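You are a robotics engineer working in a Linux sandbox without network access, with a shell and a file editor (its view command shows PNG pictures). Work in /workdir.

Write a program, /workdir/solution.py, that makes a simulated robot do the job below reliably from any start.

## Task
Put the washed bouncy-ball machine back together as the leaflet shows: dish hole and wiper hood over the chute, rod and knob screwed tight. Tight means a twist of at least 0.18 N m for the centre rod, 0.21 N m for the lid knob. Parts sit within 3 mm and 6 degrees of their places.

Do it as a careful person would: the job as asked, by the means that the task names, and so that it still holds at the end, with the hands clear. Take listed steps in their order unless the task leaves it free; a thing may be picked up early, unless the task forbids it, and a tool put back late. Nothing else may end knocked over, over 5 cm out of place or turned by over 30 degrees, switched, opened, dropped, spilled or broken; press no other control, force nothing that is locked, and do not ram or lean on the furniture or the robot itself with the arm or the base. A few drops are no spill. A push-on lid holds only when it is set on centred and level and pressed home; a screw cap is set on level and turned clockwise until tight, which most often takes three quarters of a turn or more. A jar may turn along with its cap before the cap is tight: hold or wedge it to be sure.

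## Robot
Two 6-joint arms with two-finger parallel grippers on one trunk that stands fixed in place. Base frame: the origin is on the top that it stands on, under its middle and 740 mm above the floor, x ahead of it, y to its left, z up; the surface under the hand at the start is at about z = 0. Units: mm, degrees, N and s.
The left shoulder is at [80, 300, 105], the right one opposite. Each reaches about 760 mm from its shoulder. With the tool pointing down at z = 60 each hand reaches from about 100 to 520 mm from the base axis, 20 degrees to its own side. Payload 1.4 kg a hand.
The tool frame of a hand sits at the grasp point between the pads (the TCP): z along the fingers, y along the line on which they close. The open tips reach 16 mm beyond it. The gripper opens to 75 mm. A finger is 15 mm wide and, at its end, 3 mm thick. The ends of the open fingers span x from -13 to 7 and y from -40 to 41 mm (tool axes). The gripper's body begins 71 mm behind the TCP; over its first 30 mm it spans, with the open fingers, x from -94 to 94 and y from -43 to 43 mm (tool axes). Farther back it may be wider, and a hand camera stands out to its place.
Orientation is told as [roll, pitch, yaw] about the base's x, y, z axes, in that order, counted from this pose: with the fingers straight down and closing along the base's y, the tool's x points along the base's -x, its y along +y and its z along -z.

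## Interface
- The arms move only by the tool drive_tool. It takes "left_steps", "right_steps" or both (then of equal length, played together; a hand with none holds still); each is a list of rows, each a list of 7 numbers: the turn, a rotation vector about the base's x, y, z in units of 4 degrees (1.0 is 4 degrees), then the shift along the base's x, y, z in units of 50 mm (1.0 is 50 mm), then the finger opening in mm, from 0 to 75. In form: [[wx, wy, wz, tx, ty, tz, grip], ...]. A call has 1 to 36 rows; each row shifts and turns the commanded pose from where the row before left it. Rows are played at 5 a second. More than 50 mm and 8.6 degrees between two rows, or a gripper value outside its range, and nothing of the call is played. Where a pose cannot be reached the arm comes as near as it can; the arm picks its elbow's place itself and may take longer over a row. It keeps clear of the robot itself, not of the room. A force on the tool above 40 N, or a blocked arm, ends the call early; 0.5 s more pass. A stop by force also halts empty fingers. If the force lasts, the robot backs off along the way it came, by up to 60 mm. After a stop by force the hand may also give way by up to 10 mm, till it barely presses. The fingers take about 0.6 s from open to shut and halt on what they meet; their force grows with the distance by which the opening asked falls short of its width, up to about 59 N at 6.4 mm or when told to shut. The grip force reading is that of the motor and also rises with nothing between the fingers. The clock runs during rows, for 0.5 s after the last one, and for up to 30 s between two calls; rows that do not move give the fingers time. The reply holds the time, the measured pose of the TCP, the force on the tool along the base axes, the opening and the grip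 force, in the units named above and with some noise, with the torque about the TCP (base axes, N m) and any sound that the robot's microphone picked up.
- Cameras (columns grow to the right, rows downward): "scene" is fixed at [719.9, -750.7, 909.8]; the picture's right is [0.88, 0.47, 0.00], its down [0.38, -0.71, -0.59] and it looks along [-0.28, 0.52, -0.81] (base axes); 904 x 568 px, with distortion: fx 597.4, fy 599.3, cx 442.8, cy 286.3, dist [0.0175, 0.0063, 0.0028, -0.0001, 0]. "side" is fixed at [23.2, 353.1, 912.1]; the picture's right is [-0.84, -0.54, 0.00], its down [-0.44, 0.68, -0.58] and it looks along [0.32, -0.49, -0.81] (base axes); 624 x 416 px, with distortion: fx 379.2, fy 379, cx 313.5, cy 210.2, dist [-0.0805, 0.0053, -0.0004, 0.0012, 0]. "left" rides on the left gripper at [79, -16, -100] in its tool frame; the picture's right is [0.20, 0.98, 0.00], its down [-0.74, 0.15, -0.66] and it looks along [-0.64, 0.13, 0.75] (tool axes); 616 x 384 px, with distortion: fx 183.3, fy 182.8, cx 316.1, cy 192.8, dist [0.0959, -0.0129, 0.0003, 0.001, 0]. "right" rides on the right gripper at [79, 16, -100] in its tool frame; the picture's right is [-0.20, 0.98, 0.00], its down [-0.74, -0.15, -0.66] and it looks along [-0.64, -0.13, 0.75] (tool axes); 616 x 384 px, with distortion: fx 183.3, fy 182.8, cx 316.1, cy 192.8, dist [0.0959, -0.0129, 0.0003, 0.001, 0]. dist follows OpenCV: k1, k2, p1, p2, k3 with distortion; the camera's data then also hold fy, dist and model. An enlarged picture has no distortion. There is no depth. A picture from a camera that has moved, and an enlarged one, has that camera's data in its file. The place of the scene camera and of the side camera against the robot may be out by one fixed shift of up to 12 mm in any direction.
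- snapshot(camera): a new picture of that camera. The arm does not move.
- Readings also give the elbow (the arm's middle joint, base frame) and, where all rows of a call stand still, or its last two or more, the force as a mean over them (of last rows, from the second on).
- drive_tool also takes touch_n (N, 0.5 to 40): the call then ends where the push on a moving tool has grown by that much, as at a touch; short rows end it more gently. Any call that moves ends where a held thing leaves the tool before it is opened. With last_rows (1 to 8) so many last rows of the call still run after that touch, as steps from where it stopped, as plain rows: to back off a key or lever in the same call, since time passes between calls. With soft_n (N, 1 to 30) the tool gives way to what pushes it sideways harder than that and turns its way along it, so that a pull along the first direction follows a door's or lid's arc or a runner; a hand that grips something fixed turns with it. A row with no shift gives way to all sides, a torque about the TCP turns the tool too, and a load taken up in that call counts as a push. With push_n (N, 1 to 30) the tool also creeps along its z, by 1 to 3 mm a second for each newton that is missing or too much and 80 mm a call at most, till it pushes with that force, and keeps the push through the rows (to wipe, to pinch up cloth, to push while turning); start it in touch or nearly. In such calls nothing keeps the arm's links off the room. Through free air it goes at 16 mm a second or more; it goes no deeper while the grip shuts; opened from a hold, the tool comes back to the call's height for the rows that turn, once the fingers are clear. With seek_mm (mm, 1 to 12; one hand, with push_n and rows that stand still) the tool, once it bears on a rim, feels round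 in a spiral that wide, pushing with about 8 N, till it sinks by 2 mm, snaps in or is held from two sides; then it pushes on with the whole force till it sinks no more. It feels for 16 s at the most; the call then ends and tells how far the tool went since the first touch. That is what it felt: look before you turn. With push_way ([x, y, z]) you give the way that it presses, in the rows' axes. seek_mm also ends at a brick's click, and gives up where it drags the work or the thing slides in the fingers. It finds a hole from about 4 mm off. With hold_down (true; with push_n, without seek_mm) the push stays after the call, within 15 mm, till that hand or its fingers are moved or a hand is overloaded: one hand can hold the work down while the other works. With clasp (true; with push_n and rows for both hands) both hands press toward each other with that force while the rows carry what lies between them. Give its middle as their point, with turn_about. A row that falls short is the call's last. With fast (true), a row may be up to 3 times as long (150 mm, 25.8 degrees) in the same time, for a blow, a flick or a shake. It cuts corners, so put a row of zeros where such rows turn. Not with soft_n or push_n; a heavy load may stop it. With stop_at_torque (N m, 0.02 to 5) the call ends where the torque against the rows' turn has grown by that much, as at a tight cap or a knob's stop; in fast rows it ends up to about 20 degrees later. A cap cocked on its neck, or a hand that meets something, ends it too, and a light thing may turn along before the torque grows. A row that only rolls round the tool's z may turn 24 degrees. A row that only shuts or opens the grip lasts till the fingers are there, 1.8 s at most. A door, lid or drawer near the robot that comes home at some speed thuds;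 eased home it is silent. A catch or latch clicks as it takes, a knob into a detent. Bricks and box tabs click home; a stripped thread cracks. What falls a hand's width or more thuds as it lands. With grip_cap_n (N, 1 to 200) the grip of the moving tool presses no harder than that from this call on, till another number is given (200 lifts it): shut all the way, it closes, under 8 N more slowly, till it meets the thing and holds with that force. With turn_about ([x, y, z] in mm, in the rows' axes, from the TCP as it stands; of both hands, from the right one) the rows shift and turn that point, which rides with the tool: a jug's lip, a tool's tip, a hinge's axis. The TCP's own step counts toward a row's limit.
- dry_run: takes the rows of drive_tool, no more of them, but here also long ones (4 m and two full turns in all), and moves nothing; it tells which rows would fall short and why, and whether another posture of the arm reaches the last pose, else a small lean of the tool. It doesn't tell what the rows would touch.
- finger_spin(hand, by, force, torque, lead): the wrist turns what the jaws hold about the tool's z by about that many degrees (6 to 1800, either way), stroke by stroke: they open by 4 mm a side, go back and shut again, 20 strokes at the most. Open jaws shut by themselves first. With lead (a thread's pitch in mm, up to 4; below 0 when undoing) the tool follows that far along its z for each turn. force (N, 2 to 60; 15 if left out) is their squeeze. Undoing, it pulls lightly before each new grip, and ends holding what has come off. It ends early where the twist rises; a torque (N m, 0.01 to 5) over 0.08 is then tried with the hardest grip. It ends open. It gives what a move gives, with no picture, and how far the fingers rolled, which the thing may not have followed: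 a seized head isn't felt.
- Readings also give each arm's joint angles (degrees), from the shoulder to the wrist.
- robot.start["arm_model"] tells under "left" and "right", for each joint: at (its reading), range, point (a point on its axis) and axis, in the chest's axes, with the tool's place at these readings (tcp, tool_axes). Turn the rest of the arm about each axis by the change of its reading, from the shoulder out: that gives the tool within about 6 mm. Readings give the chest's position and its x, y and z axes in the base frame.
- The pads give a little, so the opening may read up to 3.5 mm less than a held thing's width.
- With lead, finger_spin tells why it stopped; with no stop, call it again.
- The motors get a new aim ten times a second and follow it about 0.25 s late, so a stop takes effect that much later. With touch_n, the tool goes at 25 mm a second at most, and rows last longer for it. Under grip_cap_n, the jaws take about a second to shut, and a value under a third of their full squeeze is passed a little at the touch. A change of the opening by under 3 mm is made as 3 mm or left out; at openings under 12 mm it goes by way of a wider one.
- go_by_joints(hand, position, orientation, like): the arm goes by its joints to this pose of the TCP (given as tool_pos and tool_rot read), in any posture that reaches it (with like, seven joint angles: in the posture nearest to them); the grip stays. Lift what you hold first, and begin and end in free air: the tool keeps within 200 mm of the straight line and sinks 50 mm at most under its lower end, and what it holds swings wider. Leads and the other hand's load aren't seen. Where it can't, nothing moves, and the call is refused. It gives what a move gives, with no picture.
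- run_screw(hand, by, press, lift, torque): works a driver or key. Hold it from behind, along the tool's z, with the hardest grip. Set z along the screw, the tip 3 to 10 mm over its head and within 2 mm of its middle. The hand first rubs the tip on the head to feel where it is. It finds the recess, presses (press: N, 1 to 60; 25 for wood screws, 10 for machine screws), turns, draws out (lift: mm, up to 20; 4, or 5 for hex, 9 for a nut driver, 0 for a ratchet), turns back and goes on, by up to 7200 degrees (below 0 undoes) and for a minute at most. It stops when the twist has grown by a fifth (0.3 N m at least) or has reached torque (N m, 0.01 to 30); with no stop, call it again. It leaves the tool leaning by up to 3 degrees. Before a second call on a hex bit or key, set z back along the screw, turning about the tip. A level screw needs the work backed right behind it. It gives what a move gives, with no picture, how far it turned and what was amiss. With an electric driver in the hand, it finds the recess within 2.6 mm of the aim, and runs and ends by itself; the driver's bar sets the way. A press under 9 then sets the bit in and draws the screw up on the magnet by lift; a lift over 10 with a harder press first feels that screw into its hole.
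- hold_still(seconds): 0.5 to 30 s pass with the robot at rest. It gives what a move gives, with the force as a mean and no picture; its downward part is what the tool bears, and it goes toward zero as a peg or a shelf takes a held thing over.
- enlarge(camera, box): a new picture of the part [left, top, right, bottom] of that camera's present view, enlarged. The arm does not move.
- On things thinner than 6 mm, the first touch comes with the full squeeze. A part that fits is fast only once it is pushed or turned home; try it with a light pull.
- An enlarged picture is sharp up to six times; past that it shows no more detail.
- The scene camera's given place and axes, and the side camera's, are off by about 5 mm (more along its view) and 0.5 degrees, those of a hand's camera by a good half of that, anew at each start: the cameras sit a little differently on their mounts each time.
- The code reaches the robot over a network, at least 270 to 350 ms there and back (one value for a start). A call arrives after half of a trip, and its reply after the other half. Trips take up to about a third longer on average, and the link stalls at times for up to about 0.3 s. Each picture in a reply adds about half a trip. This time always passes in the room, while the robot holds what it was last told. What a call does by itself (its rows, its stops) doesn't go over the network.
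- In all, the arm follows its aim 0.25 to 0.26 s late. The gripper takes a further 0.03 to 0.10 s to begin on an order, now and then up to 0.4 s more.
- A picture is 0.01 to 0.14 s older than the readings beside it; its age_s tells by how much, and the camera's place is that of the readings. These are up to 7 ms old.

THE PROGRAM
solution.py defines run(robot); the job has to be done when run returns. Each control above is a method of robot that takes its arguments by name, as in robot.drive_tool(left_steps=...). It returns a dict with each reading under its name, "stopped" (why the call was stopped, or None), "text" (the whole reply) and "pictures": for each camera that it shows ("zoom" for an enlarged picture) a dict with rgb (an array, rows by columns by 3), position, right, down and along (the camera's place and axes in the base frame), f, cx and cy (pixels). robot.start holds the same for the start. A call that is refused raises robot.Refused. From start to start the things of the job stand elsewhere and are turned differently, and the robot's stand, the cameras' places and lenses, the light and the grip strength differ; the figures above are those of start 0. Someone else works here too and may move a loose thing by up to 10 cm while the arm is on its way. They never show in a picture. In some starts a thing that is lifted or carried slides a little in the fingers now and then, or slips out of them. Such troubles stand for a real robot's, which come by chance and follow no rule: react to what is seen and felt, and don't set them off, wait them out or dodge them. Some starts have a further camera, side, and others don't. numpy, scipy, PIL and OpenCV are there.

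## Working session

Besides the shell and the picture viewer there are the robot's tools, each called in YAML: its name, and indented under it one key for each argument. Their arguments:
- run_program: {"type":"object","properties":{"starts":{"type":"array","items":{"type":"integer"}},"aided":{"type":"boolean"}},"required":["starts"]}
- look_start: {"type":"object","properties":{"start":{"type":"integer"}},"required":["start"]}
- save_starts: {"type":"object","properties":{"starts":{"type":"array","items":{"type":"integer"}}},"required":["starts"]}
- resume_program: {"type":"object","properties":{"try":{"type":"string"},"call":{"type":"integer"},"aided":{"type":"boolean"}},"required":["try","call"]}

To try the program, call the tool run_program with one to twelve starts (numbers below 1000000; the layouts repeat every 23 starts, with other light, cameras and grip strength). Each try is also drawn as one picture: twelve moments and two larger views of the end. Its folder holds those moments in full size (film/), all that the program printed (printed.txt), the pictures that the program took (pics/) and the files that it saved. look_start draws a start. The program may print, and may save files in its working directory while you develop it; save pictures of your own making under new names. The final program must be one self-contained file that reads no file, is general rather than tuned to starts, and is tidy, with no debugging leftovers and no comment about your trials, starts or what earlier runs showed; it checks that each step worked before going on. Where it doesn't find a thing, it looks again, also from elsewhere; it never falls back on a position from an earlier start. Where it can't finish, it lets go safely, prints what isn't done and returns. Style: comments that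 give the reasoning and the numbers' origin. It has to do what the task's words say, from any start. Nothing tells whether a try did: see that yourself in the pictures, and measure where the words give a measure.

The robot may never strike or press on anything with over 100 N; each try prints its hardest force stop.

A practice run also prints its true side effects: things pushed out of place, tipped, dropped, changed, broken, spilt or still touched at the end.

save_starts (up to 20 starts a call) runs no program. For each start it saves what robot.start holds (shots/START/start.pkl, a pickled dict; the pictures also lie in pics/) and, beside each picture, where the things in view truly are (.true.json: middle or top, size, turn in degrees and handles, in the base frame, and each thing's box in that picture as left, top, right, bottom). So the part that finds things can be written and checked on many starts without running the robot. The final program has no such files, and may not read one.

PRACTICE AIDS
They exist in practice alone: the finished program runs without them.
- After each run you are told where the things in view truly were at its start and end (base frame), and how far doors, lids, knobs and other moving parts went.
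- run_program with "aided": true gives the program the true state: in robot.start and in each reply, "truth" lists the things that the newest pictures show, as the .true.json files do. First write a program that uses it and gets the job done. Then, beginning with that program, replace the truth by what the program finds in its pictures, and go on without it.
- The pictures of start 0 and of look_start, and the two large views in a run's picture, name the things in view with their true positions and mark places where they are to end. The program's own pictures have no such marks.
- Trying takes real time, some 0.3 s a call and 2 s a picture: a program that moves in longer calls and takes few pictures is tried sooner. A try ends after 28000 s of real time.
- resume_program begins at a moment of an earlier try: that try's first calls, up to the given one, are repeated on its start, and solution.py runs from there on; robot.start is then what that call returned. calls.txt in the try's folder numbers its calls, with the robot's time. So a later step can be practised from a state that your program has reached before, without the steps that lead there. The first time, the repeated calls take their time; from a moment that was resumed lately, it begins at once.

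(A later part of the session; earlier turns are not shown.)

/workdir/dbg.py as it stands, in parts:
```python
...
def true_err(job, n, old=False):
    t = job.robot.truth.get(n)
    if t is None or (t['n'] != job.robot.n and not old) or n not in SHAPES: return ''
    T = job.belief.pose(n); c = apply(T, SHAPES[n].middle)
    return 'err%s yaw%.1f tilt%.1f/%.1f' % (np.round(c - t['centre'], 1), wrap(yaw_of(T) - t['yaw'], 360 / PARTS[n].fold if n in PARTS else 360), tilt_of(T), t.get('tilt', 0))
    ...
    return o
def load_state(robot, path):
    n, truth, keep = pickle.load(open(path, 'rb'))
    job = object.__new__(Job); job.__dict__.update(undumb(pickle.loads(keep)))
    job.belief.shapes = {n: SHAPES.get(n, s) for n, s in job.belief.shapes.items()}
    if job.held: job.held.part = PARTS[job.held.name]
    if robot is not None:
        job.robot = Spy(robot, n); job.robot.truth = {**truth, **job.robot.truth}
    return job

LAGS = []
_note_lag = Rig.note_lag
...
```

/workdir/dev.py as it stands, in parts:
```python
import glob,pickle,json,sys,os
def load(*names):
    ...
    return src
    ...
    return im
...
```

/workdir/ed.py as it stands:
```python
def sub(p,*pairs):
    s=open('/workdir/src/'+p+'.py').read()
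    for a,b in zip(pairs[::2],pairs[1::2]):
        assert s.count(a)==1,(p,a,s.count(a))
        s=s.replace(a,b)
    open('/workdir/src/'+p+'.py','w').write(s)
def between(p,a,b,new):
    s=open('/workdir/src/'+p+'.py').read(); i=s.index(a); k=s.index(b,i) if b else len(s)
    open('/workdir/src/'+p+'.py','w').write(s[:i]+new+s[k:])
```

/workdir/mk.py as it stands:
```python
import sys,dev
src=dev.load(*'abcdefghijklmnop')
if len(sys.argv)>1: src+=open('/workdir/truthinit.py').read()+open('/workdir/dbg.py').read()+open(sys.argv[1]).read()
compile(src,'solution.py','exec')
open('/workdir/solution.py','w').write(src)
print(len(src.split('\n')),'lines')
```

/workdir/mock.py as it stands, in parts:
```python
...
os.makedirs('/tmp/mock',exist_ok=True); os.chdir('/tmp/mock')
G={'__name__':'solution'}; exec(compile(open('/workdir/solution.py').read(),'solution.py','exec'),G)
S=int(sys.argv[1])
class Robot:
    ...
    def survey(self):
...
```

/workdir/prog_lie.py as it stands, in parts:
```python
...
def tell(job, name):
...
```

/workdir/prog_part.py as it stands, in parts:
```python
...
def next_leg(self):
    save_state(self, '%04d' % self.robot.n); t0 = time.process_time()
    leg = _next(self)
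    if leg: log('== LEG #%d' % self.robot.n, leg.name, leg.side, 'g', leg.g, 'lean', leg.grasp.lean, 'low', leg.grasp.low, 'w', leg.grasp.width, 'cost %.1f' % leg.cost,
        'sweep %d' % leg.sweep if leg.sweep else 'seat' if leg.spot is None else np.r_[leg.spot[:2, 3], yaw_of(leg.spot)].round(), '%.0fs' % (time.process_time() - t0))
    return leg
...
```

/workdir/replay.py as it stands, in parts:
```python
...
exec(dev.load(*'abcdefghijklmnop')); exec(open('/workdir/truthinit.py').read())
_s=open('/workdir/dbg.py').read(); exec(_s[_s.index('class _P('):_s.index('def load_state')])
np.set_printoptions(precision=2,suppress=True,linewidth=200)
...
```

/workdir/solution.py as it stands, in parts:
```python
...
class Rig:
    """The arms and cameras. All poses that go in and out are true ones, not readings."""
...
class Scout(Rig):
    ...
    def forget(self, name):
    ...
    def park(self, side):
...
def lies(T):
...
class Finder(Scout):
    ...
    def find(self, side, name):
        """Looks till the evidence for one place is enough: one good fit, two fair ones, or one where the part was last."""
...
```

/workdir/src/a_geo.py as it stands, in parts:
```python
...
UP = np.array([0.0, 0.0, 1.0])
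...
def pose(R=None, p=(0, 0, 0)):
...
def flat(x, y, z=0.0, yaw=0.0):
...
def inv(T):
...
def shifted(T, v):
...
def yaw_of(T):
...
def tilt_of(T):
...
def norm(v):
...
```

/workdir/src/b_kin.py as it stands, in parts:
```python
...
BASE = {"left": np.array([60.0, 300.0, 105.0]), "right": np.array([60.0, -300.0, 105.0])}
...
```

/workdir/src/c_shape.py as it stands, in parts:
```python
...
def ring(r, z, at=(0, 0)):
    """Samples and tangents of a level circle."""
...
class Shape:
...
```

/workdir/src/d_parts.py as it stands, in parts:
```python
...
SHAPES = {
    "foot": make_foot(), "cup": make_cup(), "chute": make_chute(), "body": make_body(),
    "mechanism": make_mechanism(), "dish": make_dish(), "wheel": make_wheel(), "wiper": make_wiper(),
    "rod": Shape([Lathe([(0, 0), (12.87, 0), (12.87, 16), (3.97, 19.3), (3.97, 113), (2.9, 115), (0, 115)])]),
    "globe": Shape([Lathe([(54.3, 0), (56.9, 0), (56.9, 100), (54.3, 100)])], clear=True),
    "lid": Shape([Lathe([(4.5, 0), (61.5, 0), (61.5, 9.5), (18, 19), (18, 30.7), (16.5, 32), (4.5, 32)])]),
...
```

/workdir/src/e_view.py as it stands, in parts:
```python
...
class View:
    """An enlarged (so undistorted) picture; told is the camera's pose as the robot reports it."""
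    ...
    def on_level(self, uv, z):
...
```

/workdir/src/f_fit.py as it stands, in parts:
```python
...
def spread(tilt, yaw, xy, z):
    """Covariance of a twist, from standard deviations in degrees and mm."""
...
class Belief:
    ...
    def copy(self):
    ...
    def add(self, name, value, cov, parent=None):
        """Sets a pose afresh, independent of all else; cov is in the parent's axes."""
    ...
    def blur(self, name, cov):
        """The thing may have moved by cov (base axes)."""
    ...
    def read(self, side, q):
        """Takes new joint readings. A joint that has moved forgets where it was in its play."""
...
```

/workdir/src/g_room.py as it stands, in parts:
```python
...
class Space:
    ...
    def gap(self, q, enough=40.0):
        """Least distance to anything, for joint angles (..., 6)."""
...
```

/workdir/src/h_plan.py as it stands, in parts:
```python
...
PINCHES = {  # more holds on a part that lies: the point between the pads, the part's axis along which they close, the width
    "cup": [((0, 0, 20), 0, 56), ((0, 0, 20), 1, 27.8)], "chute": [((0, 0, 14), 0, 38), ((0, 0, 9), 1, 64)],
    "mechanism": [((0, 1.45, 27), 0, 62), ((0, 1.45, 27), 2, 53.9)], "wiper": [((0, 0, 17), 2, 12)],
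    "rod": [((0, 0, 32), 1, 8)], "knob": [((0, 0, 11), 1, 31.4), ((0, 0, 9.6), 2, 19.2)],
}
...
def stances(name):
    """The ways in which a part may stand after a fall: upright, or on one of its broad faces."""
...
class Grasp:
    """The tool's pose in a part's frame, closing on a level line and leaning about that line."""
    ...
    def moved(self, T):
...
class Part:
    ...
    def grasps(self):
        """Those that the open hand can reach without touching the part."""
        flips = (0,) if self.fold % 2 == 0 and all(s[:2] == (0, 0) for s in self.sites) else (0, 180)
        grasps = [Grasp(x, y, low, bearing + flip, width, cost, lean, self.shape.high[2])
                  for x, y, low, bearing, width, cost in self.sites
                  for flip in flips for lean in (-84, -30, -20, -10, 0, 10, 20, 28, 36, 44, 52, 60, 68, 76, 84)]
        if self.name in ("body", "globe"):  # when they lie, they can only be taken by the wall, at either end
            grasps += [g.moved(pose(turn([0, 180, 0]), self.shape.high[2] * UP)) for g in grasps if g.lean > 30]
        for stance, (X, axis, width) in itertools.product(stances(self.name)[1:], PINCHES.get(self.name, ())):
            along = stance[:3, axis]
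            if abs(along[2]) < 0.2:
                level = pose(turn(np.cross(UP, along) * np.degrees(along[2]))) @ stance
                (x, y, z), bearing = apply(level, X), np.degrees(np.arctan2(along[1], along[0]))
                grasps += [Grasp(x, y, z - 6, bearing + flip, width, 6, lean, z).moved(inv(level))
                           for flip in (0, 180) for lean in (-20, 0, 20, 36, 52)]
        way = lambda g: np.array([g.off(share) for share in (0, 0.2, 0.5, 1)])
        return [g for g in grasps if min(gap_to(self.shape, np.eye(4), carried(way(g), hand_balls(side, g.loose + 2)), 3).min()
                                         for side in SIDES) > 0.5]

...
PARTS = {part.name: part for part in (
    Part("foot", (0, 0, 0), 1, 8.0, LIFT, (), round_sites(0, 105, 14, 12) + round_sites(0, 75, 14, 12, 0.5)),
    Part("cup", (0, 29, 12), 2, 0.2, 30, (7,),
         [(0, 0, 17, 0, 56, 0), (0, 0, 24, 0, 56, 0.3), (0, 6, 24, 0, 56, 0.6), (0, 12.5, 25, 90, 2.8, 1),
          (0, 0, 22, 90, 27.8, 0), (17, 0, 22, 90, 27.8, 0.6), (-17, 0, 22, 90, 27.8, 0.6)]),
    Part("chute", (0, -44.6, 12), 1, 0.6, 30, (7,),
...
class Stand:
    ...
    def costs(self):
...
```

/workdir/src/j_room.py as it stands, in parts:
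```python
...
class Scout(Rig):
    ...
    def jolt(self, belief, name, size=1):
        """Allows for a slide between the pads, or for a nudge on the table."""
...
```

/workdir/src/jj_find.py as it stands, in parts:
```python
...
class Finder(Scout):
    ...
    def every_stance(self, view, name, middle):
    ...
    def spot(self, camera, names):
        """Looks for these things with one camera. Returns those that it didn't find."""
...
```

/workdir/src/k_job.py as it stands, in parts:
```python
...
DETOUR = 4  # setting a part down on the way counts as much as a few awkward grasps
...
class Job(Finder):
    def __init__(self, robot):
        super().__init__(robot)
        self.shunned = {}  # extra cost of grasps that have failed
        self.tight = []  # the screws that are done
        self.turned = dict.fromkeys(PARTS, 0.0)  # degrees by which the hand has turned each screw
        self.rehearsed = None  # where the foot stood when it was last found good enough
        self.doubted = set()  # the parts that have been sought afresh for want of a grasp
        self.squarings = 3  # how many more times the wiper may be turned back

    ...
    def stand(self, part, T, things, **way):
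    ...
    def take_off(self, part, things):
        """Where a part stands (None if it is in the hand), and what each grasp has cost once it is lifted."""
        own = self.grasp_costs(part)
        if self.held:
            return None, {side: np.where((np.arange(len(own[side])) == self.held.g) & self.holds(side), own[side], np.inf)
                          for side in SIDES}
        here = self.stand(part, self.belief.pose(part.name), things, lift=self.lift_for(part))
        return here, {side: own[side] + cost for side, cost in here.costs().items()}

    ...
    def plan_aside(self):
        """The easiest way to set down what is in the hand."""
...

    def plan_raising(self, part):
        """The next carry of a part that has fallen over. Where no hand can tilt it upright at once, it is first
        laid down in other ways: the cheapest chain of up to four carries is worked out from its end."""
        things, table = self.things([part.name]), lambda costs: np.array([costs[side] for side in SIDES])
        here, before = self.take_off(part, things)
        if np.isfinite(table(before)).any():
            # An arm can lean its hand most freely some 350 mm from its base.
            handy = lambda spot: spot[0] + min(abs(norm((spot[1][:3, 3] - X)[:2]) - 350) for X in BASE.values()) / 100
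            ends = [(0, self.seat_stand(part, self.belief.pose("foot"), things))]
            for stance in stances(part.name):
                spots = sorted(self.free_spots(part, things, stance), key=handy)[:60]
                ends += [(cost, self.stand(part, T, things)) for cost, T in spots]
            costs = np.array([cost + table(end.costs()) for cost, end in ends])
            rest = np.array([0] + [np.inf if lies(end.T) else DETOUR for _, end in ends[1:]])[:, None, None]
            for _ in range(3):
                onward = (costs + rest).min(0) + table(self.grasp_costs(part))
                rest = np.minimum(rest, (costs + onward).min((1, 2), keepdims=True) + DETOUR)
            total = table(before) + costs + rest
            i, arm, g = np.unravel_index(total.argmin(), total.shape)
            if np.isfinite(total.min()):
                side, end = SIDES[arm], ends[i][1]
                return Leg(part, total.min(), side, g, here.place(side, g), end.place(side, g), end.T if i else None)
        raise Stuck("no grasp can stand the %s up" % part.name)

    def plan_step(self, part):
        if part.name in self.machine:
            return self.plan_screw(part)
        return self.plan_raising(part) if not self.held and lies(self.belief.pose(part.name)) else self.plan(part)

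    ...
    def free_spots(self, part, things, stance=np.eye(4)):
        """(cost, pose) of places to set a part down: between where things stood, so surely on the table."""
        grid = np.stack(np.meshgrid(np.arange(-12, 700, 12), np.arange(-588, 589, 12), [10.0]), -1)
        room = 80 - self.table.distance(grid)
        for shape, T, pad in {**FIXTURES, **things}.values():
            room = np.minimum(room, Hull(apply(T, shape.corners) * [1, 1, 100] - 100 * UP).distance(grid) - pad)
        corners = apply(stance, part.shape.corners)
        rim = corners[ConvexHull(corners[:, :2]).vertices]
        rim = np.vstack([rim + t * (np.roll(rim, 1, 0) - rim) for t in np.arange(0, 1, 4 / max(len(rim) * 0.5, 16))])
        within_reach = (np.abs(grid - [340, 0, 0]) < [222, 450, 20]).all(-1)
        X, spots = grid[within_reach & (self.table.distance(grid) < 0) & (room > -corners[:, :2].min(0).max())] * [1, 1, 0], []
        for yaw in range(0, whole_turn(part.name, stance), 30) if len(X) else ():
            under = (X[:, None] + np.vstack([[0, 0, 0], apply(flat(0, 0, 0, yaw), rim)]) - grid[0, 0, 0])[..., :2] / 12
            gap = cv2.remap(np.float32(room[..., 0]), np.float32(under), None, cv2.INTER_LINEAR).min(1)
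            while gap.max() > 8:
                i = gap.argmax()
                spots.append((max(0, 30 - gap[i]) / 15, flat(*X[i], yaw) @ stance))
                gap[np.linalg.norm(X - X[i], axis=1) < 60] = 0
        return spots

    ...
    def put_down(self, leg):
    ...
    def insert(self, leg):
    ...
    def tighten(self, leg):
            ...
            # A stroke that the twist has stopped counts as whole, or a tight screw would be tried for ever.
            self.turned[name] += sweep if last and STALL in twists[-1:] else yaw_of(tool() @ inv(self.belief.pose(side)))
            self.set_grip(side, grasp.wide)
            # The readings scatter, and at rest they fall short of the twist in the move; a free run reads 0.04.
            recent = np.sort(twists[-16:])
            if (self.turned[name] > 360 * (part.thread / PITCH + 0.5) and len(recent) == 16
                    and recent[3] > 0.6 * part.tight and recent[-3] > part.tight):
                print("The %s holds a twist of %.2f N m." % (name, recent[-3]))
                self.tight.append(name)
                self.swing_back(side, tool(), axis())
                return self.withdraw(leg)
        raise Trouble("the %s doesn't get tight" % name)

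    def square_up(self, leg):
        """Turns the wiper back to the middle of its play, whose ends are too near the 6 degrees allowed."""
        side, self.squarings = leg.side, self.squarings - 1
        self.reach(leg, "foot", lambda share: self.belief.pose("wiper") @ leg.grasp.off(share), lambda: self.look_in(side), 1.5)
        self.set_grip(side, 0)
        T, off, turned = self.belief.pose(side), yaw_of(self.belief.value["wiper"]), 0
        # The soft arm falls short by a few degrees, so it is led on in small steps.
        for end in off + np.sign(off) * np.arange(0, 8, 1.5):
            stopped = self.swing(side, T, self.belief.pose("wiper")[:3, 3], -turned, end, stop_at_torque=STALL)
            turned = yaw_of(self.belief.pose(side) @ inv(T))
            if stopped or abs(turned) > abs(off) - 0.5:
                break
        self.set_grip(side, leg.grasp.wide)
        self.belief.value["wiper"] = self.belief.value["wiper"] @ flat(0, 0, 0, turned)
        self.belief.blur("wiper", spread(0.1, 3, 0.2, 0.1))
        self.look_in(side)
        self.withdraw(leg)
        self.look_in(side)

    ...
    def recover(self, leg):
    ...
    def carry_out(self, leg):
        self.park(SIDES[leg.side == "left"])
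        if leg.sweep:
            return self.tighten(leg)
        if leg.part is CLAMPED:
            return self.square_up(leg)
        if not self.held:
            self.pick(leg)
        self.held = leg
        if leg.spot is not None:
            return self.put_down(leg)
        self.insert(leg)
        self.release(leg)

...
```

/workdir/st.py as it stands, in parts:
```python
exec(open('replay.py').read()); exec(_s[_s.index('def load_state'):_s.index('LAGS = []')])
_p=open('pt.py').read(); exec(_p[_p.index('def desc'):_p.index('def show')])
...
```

```bash
cd /workdir; cat > /tmp/t3.py <<'E'
exec(open('replay.py').read())
_s=open('/workdir/dbg.py').read(); exec(_s[_s.index('def load_state'):_s.index('LAGS = []')])
job=load_state(None,'runs/033_start163/state_0852.pkl'); part=PARTS['knob']
things=job.things(['knob'])
res=[]
for st in stances('knob'):
    spots=job.free_spots(part,things,st)
    spots=[s for s in spots if abs(norm((s[1][:3,3]-BASE['left'])[:2])-350)<90][:40]
    c=np.array([np.min(list(job.stand(part,T,things).costs().values()),0) for _,T in spots])
    res.append((c.min(0),np.isfinite(c).sum(0),len(spots)))
print([r[2] for r in res])
for i,g in enumerate(part.grasps):
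    z=g.T[:3,2]
    print(i,'lean',g.lean,'w',g.width,'low %.1f'%g.low,'z',z.round(2),'x',g.T[:3,0].round(2),'p',g.T[:3,3].round(1),' | '.join('%.1f %d'%(r[0][i],r[1][i]) for r in res))
E
timeout 100 python3 - < /tmp/t3.py
```

```text
[20, 40, 40]
0 lean -84 w 31.4 low 7.0 z [-0.    0.99 -0.1 ] x [-0.    0.1   0.99] p [ 0.  -9.  11.7] inf 0 | 2.0 1 | inf 0
1 lean -30 w 31.4 low 7.0 z [-0.    0.5  -0.87] x [-0.    0.87  0.5 ] p [ 0.  -4.5 22.4] 0.7 17 | inf 0 | inf 0
2 lean -20 w 31.4 low 7.0 z [-0.    0.34 -0.94] x [-0.    0.94  0.34] p [ 0.  -3.1 23.1] 0.6 20 | inf 0 | inf 0
3 lean -10 w 31.4 low 7.0 z [-0.    0.17 -0.98] x [-0.    0.98  0.17] p [ 0.  -1.6 23.3] 0.5 20 | inf 0 | inf 0
4 lean 0 w 31.4 low 7.0 z [ 0.  0. -1.] x [-0.  1.  0.] p [ 0.  0. 23.] 0.5 19 | inf 0 | inf 0
5 lean 10 w 31.4 low 7.0 z [ 0.   -0.17 -0.98] x [-0.    0.98 -0.17] p [-0.   1.6 24. ] 0.4 19 | inf 0 | inf 0
6 lean 20 w 31.4 low 7.0 z [ 0.   -0.34 -0.94] x [-0.    0.94 -0.34] p [-0.   3.1 24.4] 0.4 18 | inf 0 | inf 0
7 lean 28 w 31.4 low 7.0 z [ 0.   -0.47 -0.88] x [-0.    0.88 -0.47] p [-0.   4.2 24.4] 0.4 18 | inf 0 | inf 0
8 lean 36 w 31.4 low 7.0 z [ 0.   -0.59 -0.81] x [-0.    0.81 -0.59] p [-0.   5.3 24.1] 0.4 18 | inf 0 | inf 0
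9 lean 44 w 31.4 low 7.0 z [ 0.   -0.69 -0.72] x [-0.    0.72 -0.69] p [-0.   6.3 23.4] 0.4 20 | inf 0 | inf 0
10 lean 52 w 31.4 low 7.0 z [ 0.   -0.79 -0.62] x [-0.    0.62 -0.79] p [-0.   7.1 22.4] 1.3 20 | 3.5 2 | inf 0
11 lean 60 w 31.4 low 7.0 z [ 0.   -0.87 -0.5 ] x [-0.    0.5  -0.87] p [-0.   7.8 21.1] inf 0 | 0.4 4 | inf 0
12 lean 68 w 31.4 low 7.0 z [ 0.   -0.93 -0.37] x [-0.    0.37 -0.93] p [-0.   8.3 19.5] inf 0 | 0.4 4 | inf 0
13 lean 76 w 31.4 low 7.0 z [ 0.   -0.97 -0.24] x [-0.    0.24 -0.97] p [-0.   8.7 17.7] inf 0 | 0.3 19 | inf 0
14 lean 84 w 31.4 low 7.0 z [ 0.   -0.99 -0.1 ] x [-0.    0.1  -0.99] p [-0.   9.  15.6] inf 0 | 0.1 27 | inf 0
15 lean -20 w 31.4 low 9.8 z [ 0.94  0.   -0.34] x [-0.34  0.   -0.94] p [-10.1   0.   14.1] inf 0 | 0.1 13 | inf 0
16 lean 0 w 31.4 low 9.8 z [ 1.  0. -0.] x [-0.  0. -1.] p [-10.   0.  11.] inf 0 | 0.0 33 | inf 0
17 lean 20 w 31.4 low 9.8 z [0.94 0.   0.34] x [ 0.34  0.   -0.94] p [-11.4   0.    7.9] inf 0 | 0.0 35 | inf 0
18 lean 36 w 31.4 low 9.8 z [0.81 0.   0.59] x [ 0.59  0.   -0.81] p [-11.1   0.    5.7] inf 0 | 0.0 32 | inf 0
19 lean 52 w 31.4 low 9.8 z [0.62 0.   0.79] x [ 0.79  0.   -0.62] p [-9.4  0.   3.9] inf 0 | 0.6 29 | inf 0
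20 lean -20 w 31.4 low 9.8 z [ 0.94 -0.    0.34] x [-0.34 -0.    0.94] p [-10.1   0.    7.9] inf 0 | 1.6 7 | inf 0
21 lean 0 w 31.4 low 9.8 z [ 1.  0. -0.] x [ 0. -0.  1.] p [-10.   0.  11.] inf 0 | 0.0 5 | inf 0
22 lean 20 w 31.4 low 9.8 z [ 0.94  0.   -0.34] x [ 0.34 -0.    0.94] p [-11.4  -0.   14.1] inf 0 | 3.1 3 | inf 0
23 lean 36 w 31.4 low 9.8 z [ 0.81  0.   -0.59] x [ 0.59 -0.    0.81] p [-11.1  -0.   16.3] inf 0 | 1.4 1 | inf 0
24 lean 52 w 31.4 low 9.8 z [ 0.62  0.   -0.79] x [ 0.79 -0.    0.62] p [-9.4 -0.  18.1] inf 0 | inf 0 | inf 0
25 lean -20 w 19.2 low 9.8 z [ 0.94  0.34 -0.  ] x [-0.34  0.94 -0.  ] p [-10.1  -3.1   9.6] inf 0 | 0.0 38 | inf 0
26 lean 0 w 19.2 low 9.8 z [ 1.  0. -0.] x [-0.  1. -0.] p [-10.    0.    9.6] inf 0 | 0.0 39 | inf 0
27 lean 20 w 19.2 low 9.8 z [ 0.94 -0.34 -0.  ] x [ 0.34  0.94 -0.  ] p [-11.4   3.1   9.6] inf 0 | 0.0 39 | inf 0
28 lean 36 w 19.2 low 9.8 z [ 0.81 -0.59 -0.  ] x [ 0.59  0.81 -0.  ] p [-11.1   5.3   9.6] inf 0 | 0.0 39 | inf 0
29 lean 52 w 19.2 low 9.8 z [ 0.62 -0.79  0.  ] x [ 0.79  0.62 -0.  ] p [-9.4  7.1  9.6] inf 0 | 0.0 39 | inf 0
30 lean -20 w 19.2 low 9.8 z [ 0.94 -0.34 -0.  ] x [-0.34 -0.94 -0.  ] p [-10.1   3.1   9.6] inf 0 | 0.0 29 | inf 0
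31 lean 0 w 19.2 low 9.8 z [ 1.  0. -0.] x [-0. -1. -0.] p [-10.    0.    9.6] inf 0 | 0.0 29 | inf 0
32 lean 20 w 19.2 low 9.8 z [ 0.94  0.34 -0.  ] x [ 0.34 -0.94 -0.  ] p [-11.4  -3.1   9.6] inf 0 | 0.0 29 | inf 0
33 lean 36 w 19.2 low 9.8 z [ 0.81  0.59 -0.  ] x [ 0.59 -0.81 -0.  ] p [-11.1  -5.3   9.6] inf 0 | 0.0 29 | inf 0
34 lean 52 w 19.2 low 9.8 z [0.62 0.79 0.  ] x [ 0.79 -0.62 -0.  ] p [-9.4 -7.1  9.6] inf 0 | 0.0 29 | inf 0
35 lean -20 w 31.4 low 2.2 z [0.34 0.   0.94] x [ 0.94  0.   -0.34] p [-3.1  0.   0.9] inf 0 | inf 0 | 3.6 34
36 lean 0 w 31.4 low 2.2 z [0. 0. 1.] x [ 1.  0. -0.] p [-0.  0.  1.] inf 0 | inf 0 | 2.9 36
37 lean 20 w 31.4 low 2.2 z [-0.34  0.    0.94] x [0.94 0.   0.34] p [ 3.1  0.  -0.4] inf 0 | inf 0 | 2.5 36
38 lean 36 w 31.4 low 2.2 z [-0.59  0.    0.81] x [0.81 0.   0.59] p [ 5.3  0.  -0.1] inf 0 | inf 0 | 2.5 36
39 lean 52 w 31.4 low 2.2 z [-0.79  0.    0.62] x [0.62 0.   0.79] p [7.1 0.  1.6] inf 0 | 3.4 3 | inf 0
40 lean -20 w 31.4 low 2.2 z [-0.34 -0.    0.94] x [-0.94 -0.   -0.34] p [3.1 0.  0.9] inf 0 | inf 0 | 3.6 34
41 lean 0 w 31.4 low 2.2 z [0. 0. 1.] x [-1. -0.  0.] p [-0.  0.  1.] inf 0 | inf 0 | 2.9 36
42 lean 20 w 31.4 low 2.2 z [0.34 0.   0.94] x [-0.94 -0.    0.34] p [-3.1 -0.  -0.4] inf 0 | inf 0 | 2.5 36
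43 lean 36 w 31.4 low 2.2 z [0.59 0.   0.81] x [-0.81 -0.    0.59] p [-5.3 -0.  -0.1] inf 0 | inf 0 | 2.5 36
44 lean 52 w 31.4 low 2.2 z [0.79 0.   0.62] x [-0.62 -0.    0.79] p [-7.1 -0.   1.6] inf 0 | 3.4 3 | inf 0
```

```bash
cd /workdir; cat > /tmp/t.py <<'E'
exec(open('ed.py').read())
sub('h_plan', '''        for stance, (X, axis, width) in itertools.product(stances(self.name)[1:], PINCHES.get(self.name, ())):
''', '''        if self.name == "knob":  # from hole up onto its side is a quarter turn, which takes all the lean that a hand has
            grasps += [Grasp(0, 0, 5, 0, 31.4, 3, lean, 0).moved(inv(stances("knob")[-1])) for lean in (-42, -38, -34, 48, 52)]
        for stance, (X, axis, width) in itertools.product(stances(self.name)[1:], PINCHES.get(self.name, ())):
''')
sub('k_job', '''                self.tight.append(name)
''', '''                self.tight.append(name)
                if name == "rod":  # its last strokes mostly drag the wiper along, which this grip's camera hardly sees
                    self.turn_wiper(-5 - yaw_of(self.belief.value["wiper"]))
''')
sub('k_job', '''        self.belief.value["wiper"] = self.belief.value["wiper"] @ flat(0, 0, 0, turned)
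        self.belief.blur("wiper", spread(0.1, 3, 0.2, 0.1))
''', '''        self.turn_wiper(turned)
''')
sub('k_job', '''    def square_up(self, leg):
''', '''    def turn_wiper(self, angle):
        """Takes the wiper to have turned by about that much; the next looks will tell."""
        self.belief.value["wiper"] = self.belief.value["wiper"] @ flat(0, 0, 0, angle)
        self.belief.blur("wiper", spread(0.1, 3, 0.2, 0.1))

    def square_up(self, leg):
''')
sub('k_job', '''        self.tight = []  # the screws that are done
''', '''        self.barred = []  # spots on the table where setting a part down has failed
        self.tight = []  # the screws that are done
''')
sub('k_job', '''                spots.append((max(0, 30 - gap[i]) / 15, flat(*X[i], yaw) @ stance))
''', '''                failures = sum(norm(X[i] - spot) < 150 for spot in self.barred)
                spots.append((max(0, 30 - gap[i]) / 15 + DETOUR * failures, flat(*X[i], yaw) @ stance))
''')
sub('k_job', '''        if leg.spot is not None:
            return self.put_down(leg)
        self.insert(leg)
''', '''        if leg.spot is not None:
            return self.put_down(leg)
        self.insert(leg)
''')
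sub('k_job', '''        if self.held:
            self.jolt(self.belief, name, 2)
''', '''        if name in self.upset:  # after a fall it may be another way up than it seemed
            self.lead[name] = 0.0
        if self.held:
            if leg.spot is not None:  # once a part has swung in the fingers, a spot at the edge of reach may be beyond it
                self.barred.append(leg.spot[:3, 3])
            self.jolt(self.belief, name, 2)
''')
E
python3 - < /tmp/t.py; cat > /tmp/t3.py <<'E'
exec(open('replay.py').read())
_s=open('/workdir/dbg.py').read(); exec(_s[_s.index('def load_state'):_s.index('LAGS = []')])
job=load_state(None,'runs/033_start163/state_0852.pkl'); job.barred=[]
for xy in XY:
    job.belief.value['knob']=flat(*xy,0,20)@stances('knob')[2]
    for i in range(5):
        t0=time.time()
        try: leg=job.plan_step(PARTS['knob'])
        except Trouble as e: print(xy,'T',e); break
        print(xy,i,leg.side,'g',leg.g,'lean',leg.grasp.lean,'low %.1f'%leg.grasp.low,'w',leg.grasp.width,'cost %.1f'%leg.cost, None if leg.spot is None else (leg.spot[:3,3].round(),round(tilt_of(leg.spot))),'%.0fs'%(time.time()-t0),flush=True)
        if leg.spot is None: break
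        job.belief.value['knob']=leg.spot
E
nproc; for xy in "(400,60),(200,150)" "(246,266),(450,-200)"; do (echo "XY=[$xy]"; cat /tmp/t3.py) | timeout 100 python3 - & done; wait
```

```text
2
(246, 266) 0 left g 19 lean 52 low 5.0 w 31.4 cost 17.7 (array([408., 290.,  16.]), 90) 28s
(400, 60) 0 left g 19 lean 52 low 5.0 w 31.4 cost 17.7 (array([408., 290.,  16.]), 90) 32s
(400, 60) 1 left g 11 lean 60 low 7.0 w 31.4 cost 2.2 None 29s
(246, 266) 1 left g 11 lean 60 low 7.0 w 31.4 cost 2.2 None 33s
(200, 150) 0 left g 19 lean 52 low 5.0 w 31.4 cost 17.7 (array([408., 290.,  16.]), 90) 27s
(450, -200) 0 right g 19 lean 52 low 5.0 w 31.4 cost 17.9 (array([ 379., -440.,   16.]), 90) 28s
```

```bash
cd /workdir; cat > /tmp/t4.py <<'E'
exec(open('replay.py').read())
import re,json
_s=open('/workdir/dbg.py').read(); exec(_s[_s.index('def load_state'):_s.index('LAGS = []')])
job=load_state(None,'runs/033_start163/state_0852.pkl')
for n in list(job.belief.shapes):
    if n!='knob': job.belief.shapes.pop(n)
job.machine=[]
job.vacant=lambda name,X: np.ones(len(X),bool)
if RING: SHAPES['knob']=Shape(SHAPES['knob'].solids,[ring(RING,0)])
def views(run,t0,t1):
    calls=[l.split() for l in open(f'runs/{run}/calls.txt')]
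    en=[(int(c[0]),float(c[1])) for c in calls if c and c[0].isdigit() and c[3]=='enlarge']
    fs=sorted(glob.glob(f'runs/{run}/pics/*_zoom.png'),key=lambda f:int(re.findall(r'(\d+)_zoom',f)[0]))
    return [(c,f) for c,f in zip(en,fs) if t0<=c[0]<=t1]
ims=[]
for run,a,b in (('034_start185',818,823),('034_start185',836,847),('034_start185',1052,1060),('034_start182',1268,1272),('034_start182',1296,1304),('034_start182',858,870)):
  for c,f in views(run,a,b):
    d=json.load(open(f[:-4]+'.json')); d['rgb']=cv2.imread(f)[...,::-1].copy()
    v=View('scene eye',d); rgb=d['rgb'].astype(float)+5
    m=((rgb[...,2]/rgb[...,1]<0.55)&(rgb[...,0]/rgb[...,1]>1.05)&(rgb[...,0]/rgb[...,1]<1.7)).astype(np.uint8)
    n,lab,st,cen=cv2.connectedComponentsWithStats(cv2.morphologyEx(m,cv2.MORPH_CLOSE,np.ones((7,7))))
    if n<2: continue
    k=1+st[1:,4].argmax()
    if st[k,4]<300 or (st[k,:2]==0).any(): continue
    uv=st[k,:2]+st[k,2:4]/2
    # put the camera at the distance that the knob's width tells
    ray=v.ray(uv); dist=v.f*31.5/min(st[k,2],st[k,3]*1.15); X=v.T[:3,3]+ray*dist
    if abs(X[2]-10)>max(25,0.25*dist): continue
    X=v.on_level(uv,10) if dist>400 else X
    T=shifted(v.T,UP*(10-X[2])); v.T=v.told=T
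    job.belief.add('scene eye',T,spread(1,1,2,3))
    fits=job.every_stance(v,'knob',X*[1,1,0])
    best={}
    for s,bel in fits:
        t=int(round(tilt_of(bel.pose('knob'))/90)*90); best[t]=max(best.get(t,0),round(float(s),2))
    print(run[-3:],c[0],'dist %.0f'%dist,sorted(best.items()),flush=True)
E
for r in 0 4; do (echo "RING=$r"; cat /tmp/t4.py) | timeout 120 python3 - > /tmp/o4_$r.txt 2>&1 & done; wait; paste -d'\n' /tmp/o4_0.txt /tmp/o4_4.txt
```

```text
Traceback (most recent call last):
Traceback (most recent call last):
  File "<stdin>", line 33, in <module>
  File "<stdin>", line 33, in <module>
  File "<string>", line 1724, in every_stance
  File "<string>", line 1724, in every_stance
  File "<string>", line 1719, in identify
  File "<string>", line 1719, in identify
  File "<string>", line 1694, in try_out
  File "<string>", line 1694, in try_out
  File "<string>", line 728, in in_view
  File "<string>", line 728, in in_view
ValueError: need at least one array to concatenate
ValueError: need at least one array to concatenate
```

```bash
cd /workdir; sed -i "s/if n!='knob': job.belief.shapes.pop(n)/if n not in ('knob','left'): job.belief.shapes.pop(n)/" /tmp/t4.py; for r in 0 4; do (echo "RING=$r"; cat /tmp/t4.py) | OMP_NUM_THREADS=1 OPENBLAS_NUM_THREADS=1 timeout 100 python3 - > /tmp/o4_$r.txt 2>&1 & done; wait; paste -d'\n' /tmp/o4_0.txt /tmp/o4_4.txt
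```

```text
185 818 dist 132 [(0, 0.53), (90, 0.45), (180, 0.51)]
185 818 dist 132 [(0, 0.82), (90, 0.42), (180, 0.46)]
185 820 dist 132 [(0, 0.79), (90, 0.44), (180, 0.48)]
185 820 dist 132 [(0, 0.78), (90, 0.43), (180, 0.45)]
185 822 dist 159 [(0, 0.43), (90, 0.46), (180, 0.47)]
185 822 dist 159 [(0, 0.45), (90, 0.45), (180, 0.39)]
185 839 dist 1753 [(0, 0.68), (90, 0.68), (180, 0.72)]
185 839 dist 1753 [(0, 0.68), (90, 0.68), (180, 0.7)]
185 842 dist 130 [(0, 0.53), (90, 0.43), (180, 0.79)]
185 842 dist 130 [(0, 0.53), (90, 0.44), (180, 0.75)]
185 844 dist 129 [(0, 0.55), (90, 0.45), (180, 0.8)]
185 844 dist 129 [(0, 0.55), (90, 0.43), (180, 0.77)]
185 846 dist 146 [(0, 0.56), (90, 0.5), (180, 0.79)]
185 846 dist 146 [(0, 0.55), (90, 0.48), (180, 0.79)]
185 1052 dist 134 [(0, 0.54), (90, 0.45), (180, 0.76)]
185 1052 dist 134 [(0, 0.55), (90, 0.45), (180, 0.72)]
185 1055 dist 139 [(0, 0.6), (90, 0.55), (180, 0.8)]
185 1055 dist 139 [(0, 0.59), (90, 0.55), (180, 0.77)]
185 1056 dist 145 [(0, 0.77), (90, 0.65), (180, 0.78)]
185 1056 dist 145 [(0, 0.76), (90, 0.65), (180, 0.77)]
185 1058 dist 139 [(0, 0.51), (90, 0.49), (180, 0.78)]
185 1058 dist 139 [(0, 0.54), (90, 0.49), (180, 0.75)]
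185 1060 dist 135 [(0, 0.57), (90, 0.47), (180, 0.79)]
185 1060 dist 135 [(0, 0.57), (90, 0.48), (180, 0.76)]
182 1269 dist 1637 [(0, 0.56), (90, 0.57), (180, 0.76)]
182 1269 dist 1637 [(0, 0.56), (90, 0.58), (180, 0.75)]
182 1270 dist 1608 [(0, 0.6), (90, 0.53), (180, 0.76)]
182 1270 dist 1608 [(0, 0.61), (90, 0.52), (180, 0.75)]
182 1298 dist 124 [(0, 0.5), (90, 0.42), (180, 0.77)]
182 1298 dist 124 [(0, 0.48), (90, 0.43), (180, 0.74)]
182 1300 dist 123 [(0, 0.49), (90, 0.44), (180, 0.77)]
182 1300 dist 123 [(0, 0.48), (90, 0.43), (180, 0.75)]
182 1302 dist 151 [(0, 0.42), (90, 0.57), (180, 0.75)]
182 1302 dist 151 [(0, 0.42), (90, 0.6), (180, 0.74)]
182 1304 dist 151 [(0, 0.48), (90, 0.52), (180, 0.62)]
182 1304 dist 151 [(0, 0.46), (90, 0.52), (180, 0.62)]
182 858 dist 1729 [(0, 0.33), (90, 0.36), (180, 0.38)]
182 858 dist 1729 [(0, 0.32), (90, 0.42), (180, 0.37)]
182 860 dist 129 [(0, 0.47), (90, 0.44), (180, 0.75)]
182 860 dist 129 [(0, 0.46), (90, 0.44), (180, 0.71)]
182 862 dist 130 [(0, 0.51), (90, 0.42), (180, 0.73)]
182 862 dist 130 [(0, 0.51), (90, 0.41), (180, 0.7)]
182 864 dist 129 [(0, 0.51), (90, 0.4), (180, 0.73)]
182 864 dist 129 [(0, 0.52), (90, 0.4), (180, 0.72)]
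182 866 dist 127 [(0, 0.52), (90, 0.41), (180, 0.74)]
182 866 dist 127 [(0, 0.51), (90, 0.41), (180, 0.71)]
182 868 dist 162 [(0, 0.43), (90, 0.49), (180, 0.65)]
182 868 dist 162 [(0, 0.45), (90, 0.51), (180, 0.7)]
```

```bash
cd /workdir; python3 mk.py; cp solution.py /tmp/solution_fixed_clean.py; python3 mk.py prog_full.py; mkdir -p /tmp/mk; cp solution.py /tmp/mk/solution_full.py; grep -n "solution.py" mock.py; sed "s#/workdir/solution.py#/tmp/mk/solution_full.py#; s#'solution.py'#'/tmp/mk/solution_full.py'#" mock.py > /tmp/mk/mock2.py; (cd /workdir; PYTHONPATH=/workdir OMP_NUM_THREADS=1 OPENBLAS_NUM_THREADS=1 nice -n 10 timeout 1200 python3 /tmp/mk/mock2.py 13 > /tmp/mk/out.txt 2>&1 &) ; python3 - <<'E'
import textwrap,time,calendar
src=open('/workdir/src/k_job.py').read()
a=src.index('    def plan_raising'); b=src.index('    def plan_step')
f=textwrap.dedent(src[a:b]).replace('def plan_raising(self, part)','def plan_to(self, part, want)')
f=f.replace('np.array([0] + [np.inf if lies(end.T) else DETOUR','np.array([np.inf] + [np.inf if abs(tilt_of(end.T) - want) > 20 else DETOUR')
f=f.replace('ends = [(0, self.seat','ends = [(1e4, self.seat').replace('[:60]','[:40]')
stop=time.time()+17*60
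open('/workdir/prog_flip.py','w').write(open('/workdir/prog_full.py').read()+f+'''
_take = Rig.take
def take(self, reply):
    if time.time() > %d: raise TimeoutError('out of test time')
    _take(self, reply)
Rig.take = take
def _run(robot):
    job = Job(robot); job.survey(); part = PARTS['knob']; job.upset.add('knob')
    tilt = lambda: tilt_of(job.belief.pose('knob'))
    for want in (180, 90):
        for _ in range(6):
            if not job.held and abs(tilt() - want) < 20: break
            leg = job.plan_aside() if job.held else plan_to(job, part, want) if want == 180 else job.plan_raising(part)
            print('leg', job.robot.n, leg.side, leg.g, leg.grasp.lean, leg.spot[:2, 3].round(), round(tilt_of(leg.spot)))
            try: job.carry_out(leg)
            except Trouble as t:
                print('Setback', t)
                if not isinstance(t, Moved): job.recover(leg)
            print('   now', round(tilt()), true_err(job, 'knob', True))
        print('reached', want, job.robot.n)
        if want == 180:
            job.park(leg.side); job.forget('knob'); job.find(None, 'knob'); print('found', round(tilt()), true_err(job, 'knob', True))
''' % stop)
E
python3 mk.py prog_flip.py
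```

```text
2549 lines
2732 lines
1:"""Crash test: python3 mock.py START  -- runs solution.py against a perfect blind robot."""
4:G={'__name__':'solution'}; exec(compile(open('/workdir/solution.py').read(),'solution.py','exec'),G)
2778 lines
```

run_program:
  starts: [185,178]
  aided: true

```text
start 185: the program ran to its end; ended at 470 s after 176 calls; force stops 0; side effects: none; picture: runs/035_start185/film.png
truly, at the start (base frame, mm): machine foot middle [183.0, -46.0, 82.0], turned 152.0 degrees; coin cup middle [181.0, 278.0, 18.0], turned 7.0 degrees; ball chute middle [509.0, 77.0, 17.0], turned -22.0 degrees; machine body middle [602.0, 251.0, 50.0], turned 30.0 degrees; coin mechanism middle [375.0, 246.0, 27.0], turned 105.0 degrees; hopper dish middle [177.0, 418.0, 19.0], turned 88.0 degrees; pocket wheel middle [230.0, 140.0, 12.0], turned 91.0 degrees; wiper plate middle [385.0, -3.0, 12.0], turned 74.0 degrees; clear globe middle [427.0, -248.0, 50.0], turned -89.0 degrees; machine lid middle [243.0, -312.0, 16.0], turned -109.0 degrees; centre rod middle [365.0, -146.0, 58.0], turned -106.0 degrees; lid knob middle [356.0, 106.0, 10.0], turned 135.0 degrees; ball machine leaflet middle [656.0, -199.0, 133.0], turned -88.0 degrees; sealed jar of bouncy balls middle [670.0, 480.0, 61.0], turned -90.0 degrees
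truly, at the end (base frame, mm): machine foot middle [183.0, -46.0, 82.0], turned 152.0 degrees; coin cup middle [181.0, 278.0, 18.0], turned 7.0 degrees; ball chute middle [509.0, 77.0, 17.0], turned -22.0 degrees; machine body middle [602.0, 251.0, 50.0], turned 30.0 degrees; coin mechanism middle [375.0, 246.0, 27.0], turned 105.0 degrees; hopper dish middle [177.0, 418.0, 19.0], turned 88.0 degrees; pocket wheel middle [230.0, 140.0, 12.0], turned 91.0 degrees; wiper plate middle [385.0, -3.0, 12.0], turned 74.0 degrees; clear globe middle [427.0, -248.0, 50.0], turned -89.0 degrees; machine lid middle [243.0, -312.0, 16.0], turned -109.0 degrees; centre rod middle [365.0, -146.0, 58.0], turned -106.0 degrees; lid knob middle [321.0, 34.0, 16.0], turned -115.0 degrees
leg 60 left 10 52 [401. 352.] 90
   now 89 err[ 0.8  1.5 -0.1] yaw0.1 tilt89.3/90.0
leg 90 left 13 76 [379. 440.] 90
   now 90 err[-1.3  0.8 -0.2] yaw-0.5 tilt90.3/90.0
leg 121 left 19 52 [288.  48.] 180
   now 180 err[-2.7 -1.4 -0.5] yaw-7.0 tilt179.6/180.0
reached 180 151
found 180 err[-2.8 -1.  -0.5] yaw-1.1 tilt179.6/180.0
leg 156 left 19 52 [391. 440.] 90
Setback the left hand was stopped: stopped in row 13 (left hand): the held thing left the tool; the commanded pose is now the measured one
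   now 90 err[-5.  -2.  -0.3] yaw0.2 tilt89.9/90.0
reached 90 176

start 178: the program ran to its end; ended at 362 s after 133 calls; force stops 0; side effects: none; picture: runs/035_start178/film.png
truly, at the start (base frame, mm): machine foot middle [261.0, 23.0, 82.0], turned 180.0 degrees; coin cup middle [535.0, 80.0, 18.0], turned -7.0 degrees; ball chute middle [508.0, -3.0, 17.0], turned 59.0 degrees; machine body middle [448.0, 325.0, 50.0], turned 91.0 degrees; coin mechanism middle [199.0, 238.0, 27.0], turned -5.0 degrees; hopper dish middle [188.0, 378.0, 19.0], turned -3.0 degrees; pocket wheel middle [240.0, -162.0, 12.0], turned -95.0 degrees; wiper plate middle [485.0, -125.0, 12.0], turned -82.0 degrees; clear globe middle [432.0, -462.0, 50.0], turned 13.0 degrees; machine lid middle [235.0, -348.0, 16.0], turned 49.0 degrees; centre rod middle [363.0, -238.0, 58.0], turned -76.0 degrees; lid knob middle [351.0, 149.0, 10.0], turned 121.0 degrees; ball machine leaflet middle [661.0, -297.0, 133.0], turned -89.0 degrees; sealed jar of bouncy balls middle [670.0, 380.0, 61.0], turned -90.0 degrees
truly, at the end (base frame, mm): machine foot middle [261.0, 23.0, 82.0], turned 180.0 degrees; coin cup middle [535.0, 80.0, 18.0], turned -7.0 degrees; ball chute middle [508.0, -3.0, 17.0], turned 59.0 degrees; machine body middle [448.0, 325.0, 50.0], turned 91.0 degrees; coin mechanism middle [199.0, 238.0, 27.0], turned -5.0 degrees; hopper dish middle [188.0, 378.0, 19.0], turned -3.0 degrees; pocket wheel middle [240.0, -162.0, 12.0], turned -95.0 degrees; wiper plate middle [485.0, -125.0, 12.0], turned -82.0 degrees; clear globe middle [432.0, -462.0, 50.0], turned 13.0 degrees; machine lid middle [235.0, -348.0, 16.0], turned 49.0 degrees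; centre rod middle [363.0, -238.0, 58.0], turned -76.0 degrees; lid knob middle [360.0, 143.0, 16.0], turned 30.0 degrees; sealed jar of bouncy balls middle [670.0, 380.0, 61.0], turned -90.0 degrees
leg 42 left 10 52 [389. 424.] 90
   now 89 err[ 0.5  1.8 -0.1] yaw-0.5 tilt89.4/90.0
leg 75 left 31 0 [365. 136.] 90
   now 89 err[-0.4  0.4 -0.1] yaw1.2 tilt88.8/88.0
leg 101 left 0 -84 [365. 136.] 90
   now 89 err[0.3 1.3 0. ] yaw-0.0 tilt89.3/90.0
ERR <run_path>.Stuck: no grasp can stand the knob up
```

```bash
cd /workdir; cp /tmp/solution_fixed_clean.py solution.py; tail -15 /tmp/mk/out.txt; pgrep -fa mock2
```

```text
Traceback (most recent call last):
  File "/tmp/mk/mock2.py", line 4, in <module>
    G={'__name__':'solution'}; exec(compile(open('/tmp/mk/solution_full.py').read(),'/tmp/mk/solution_full.py','exec'),G)
                               ~~~~^^^^^^^^^^^^^^^^^^^^^^^^^^^^^^^^^^^^^^^^^^^^^^^^^^^^^^^^^^^^^^^^^^^^^^^^^^^^^^^^^^^^^^
  File "/tmp/mk/solution_full.py", line 12, in <module>
    import cv2
ModuleNotFoundError: No module named 'cv2'
```

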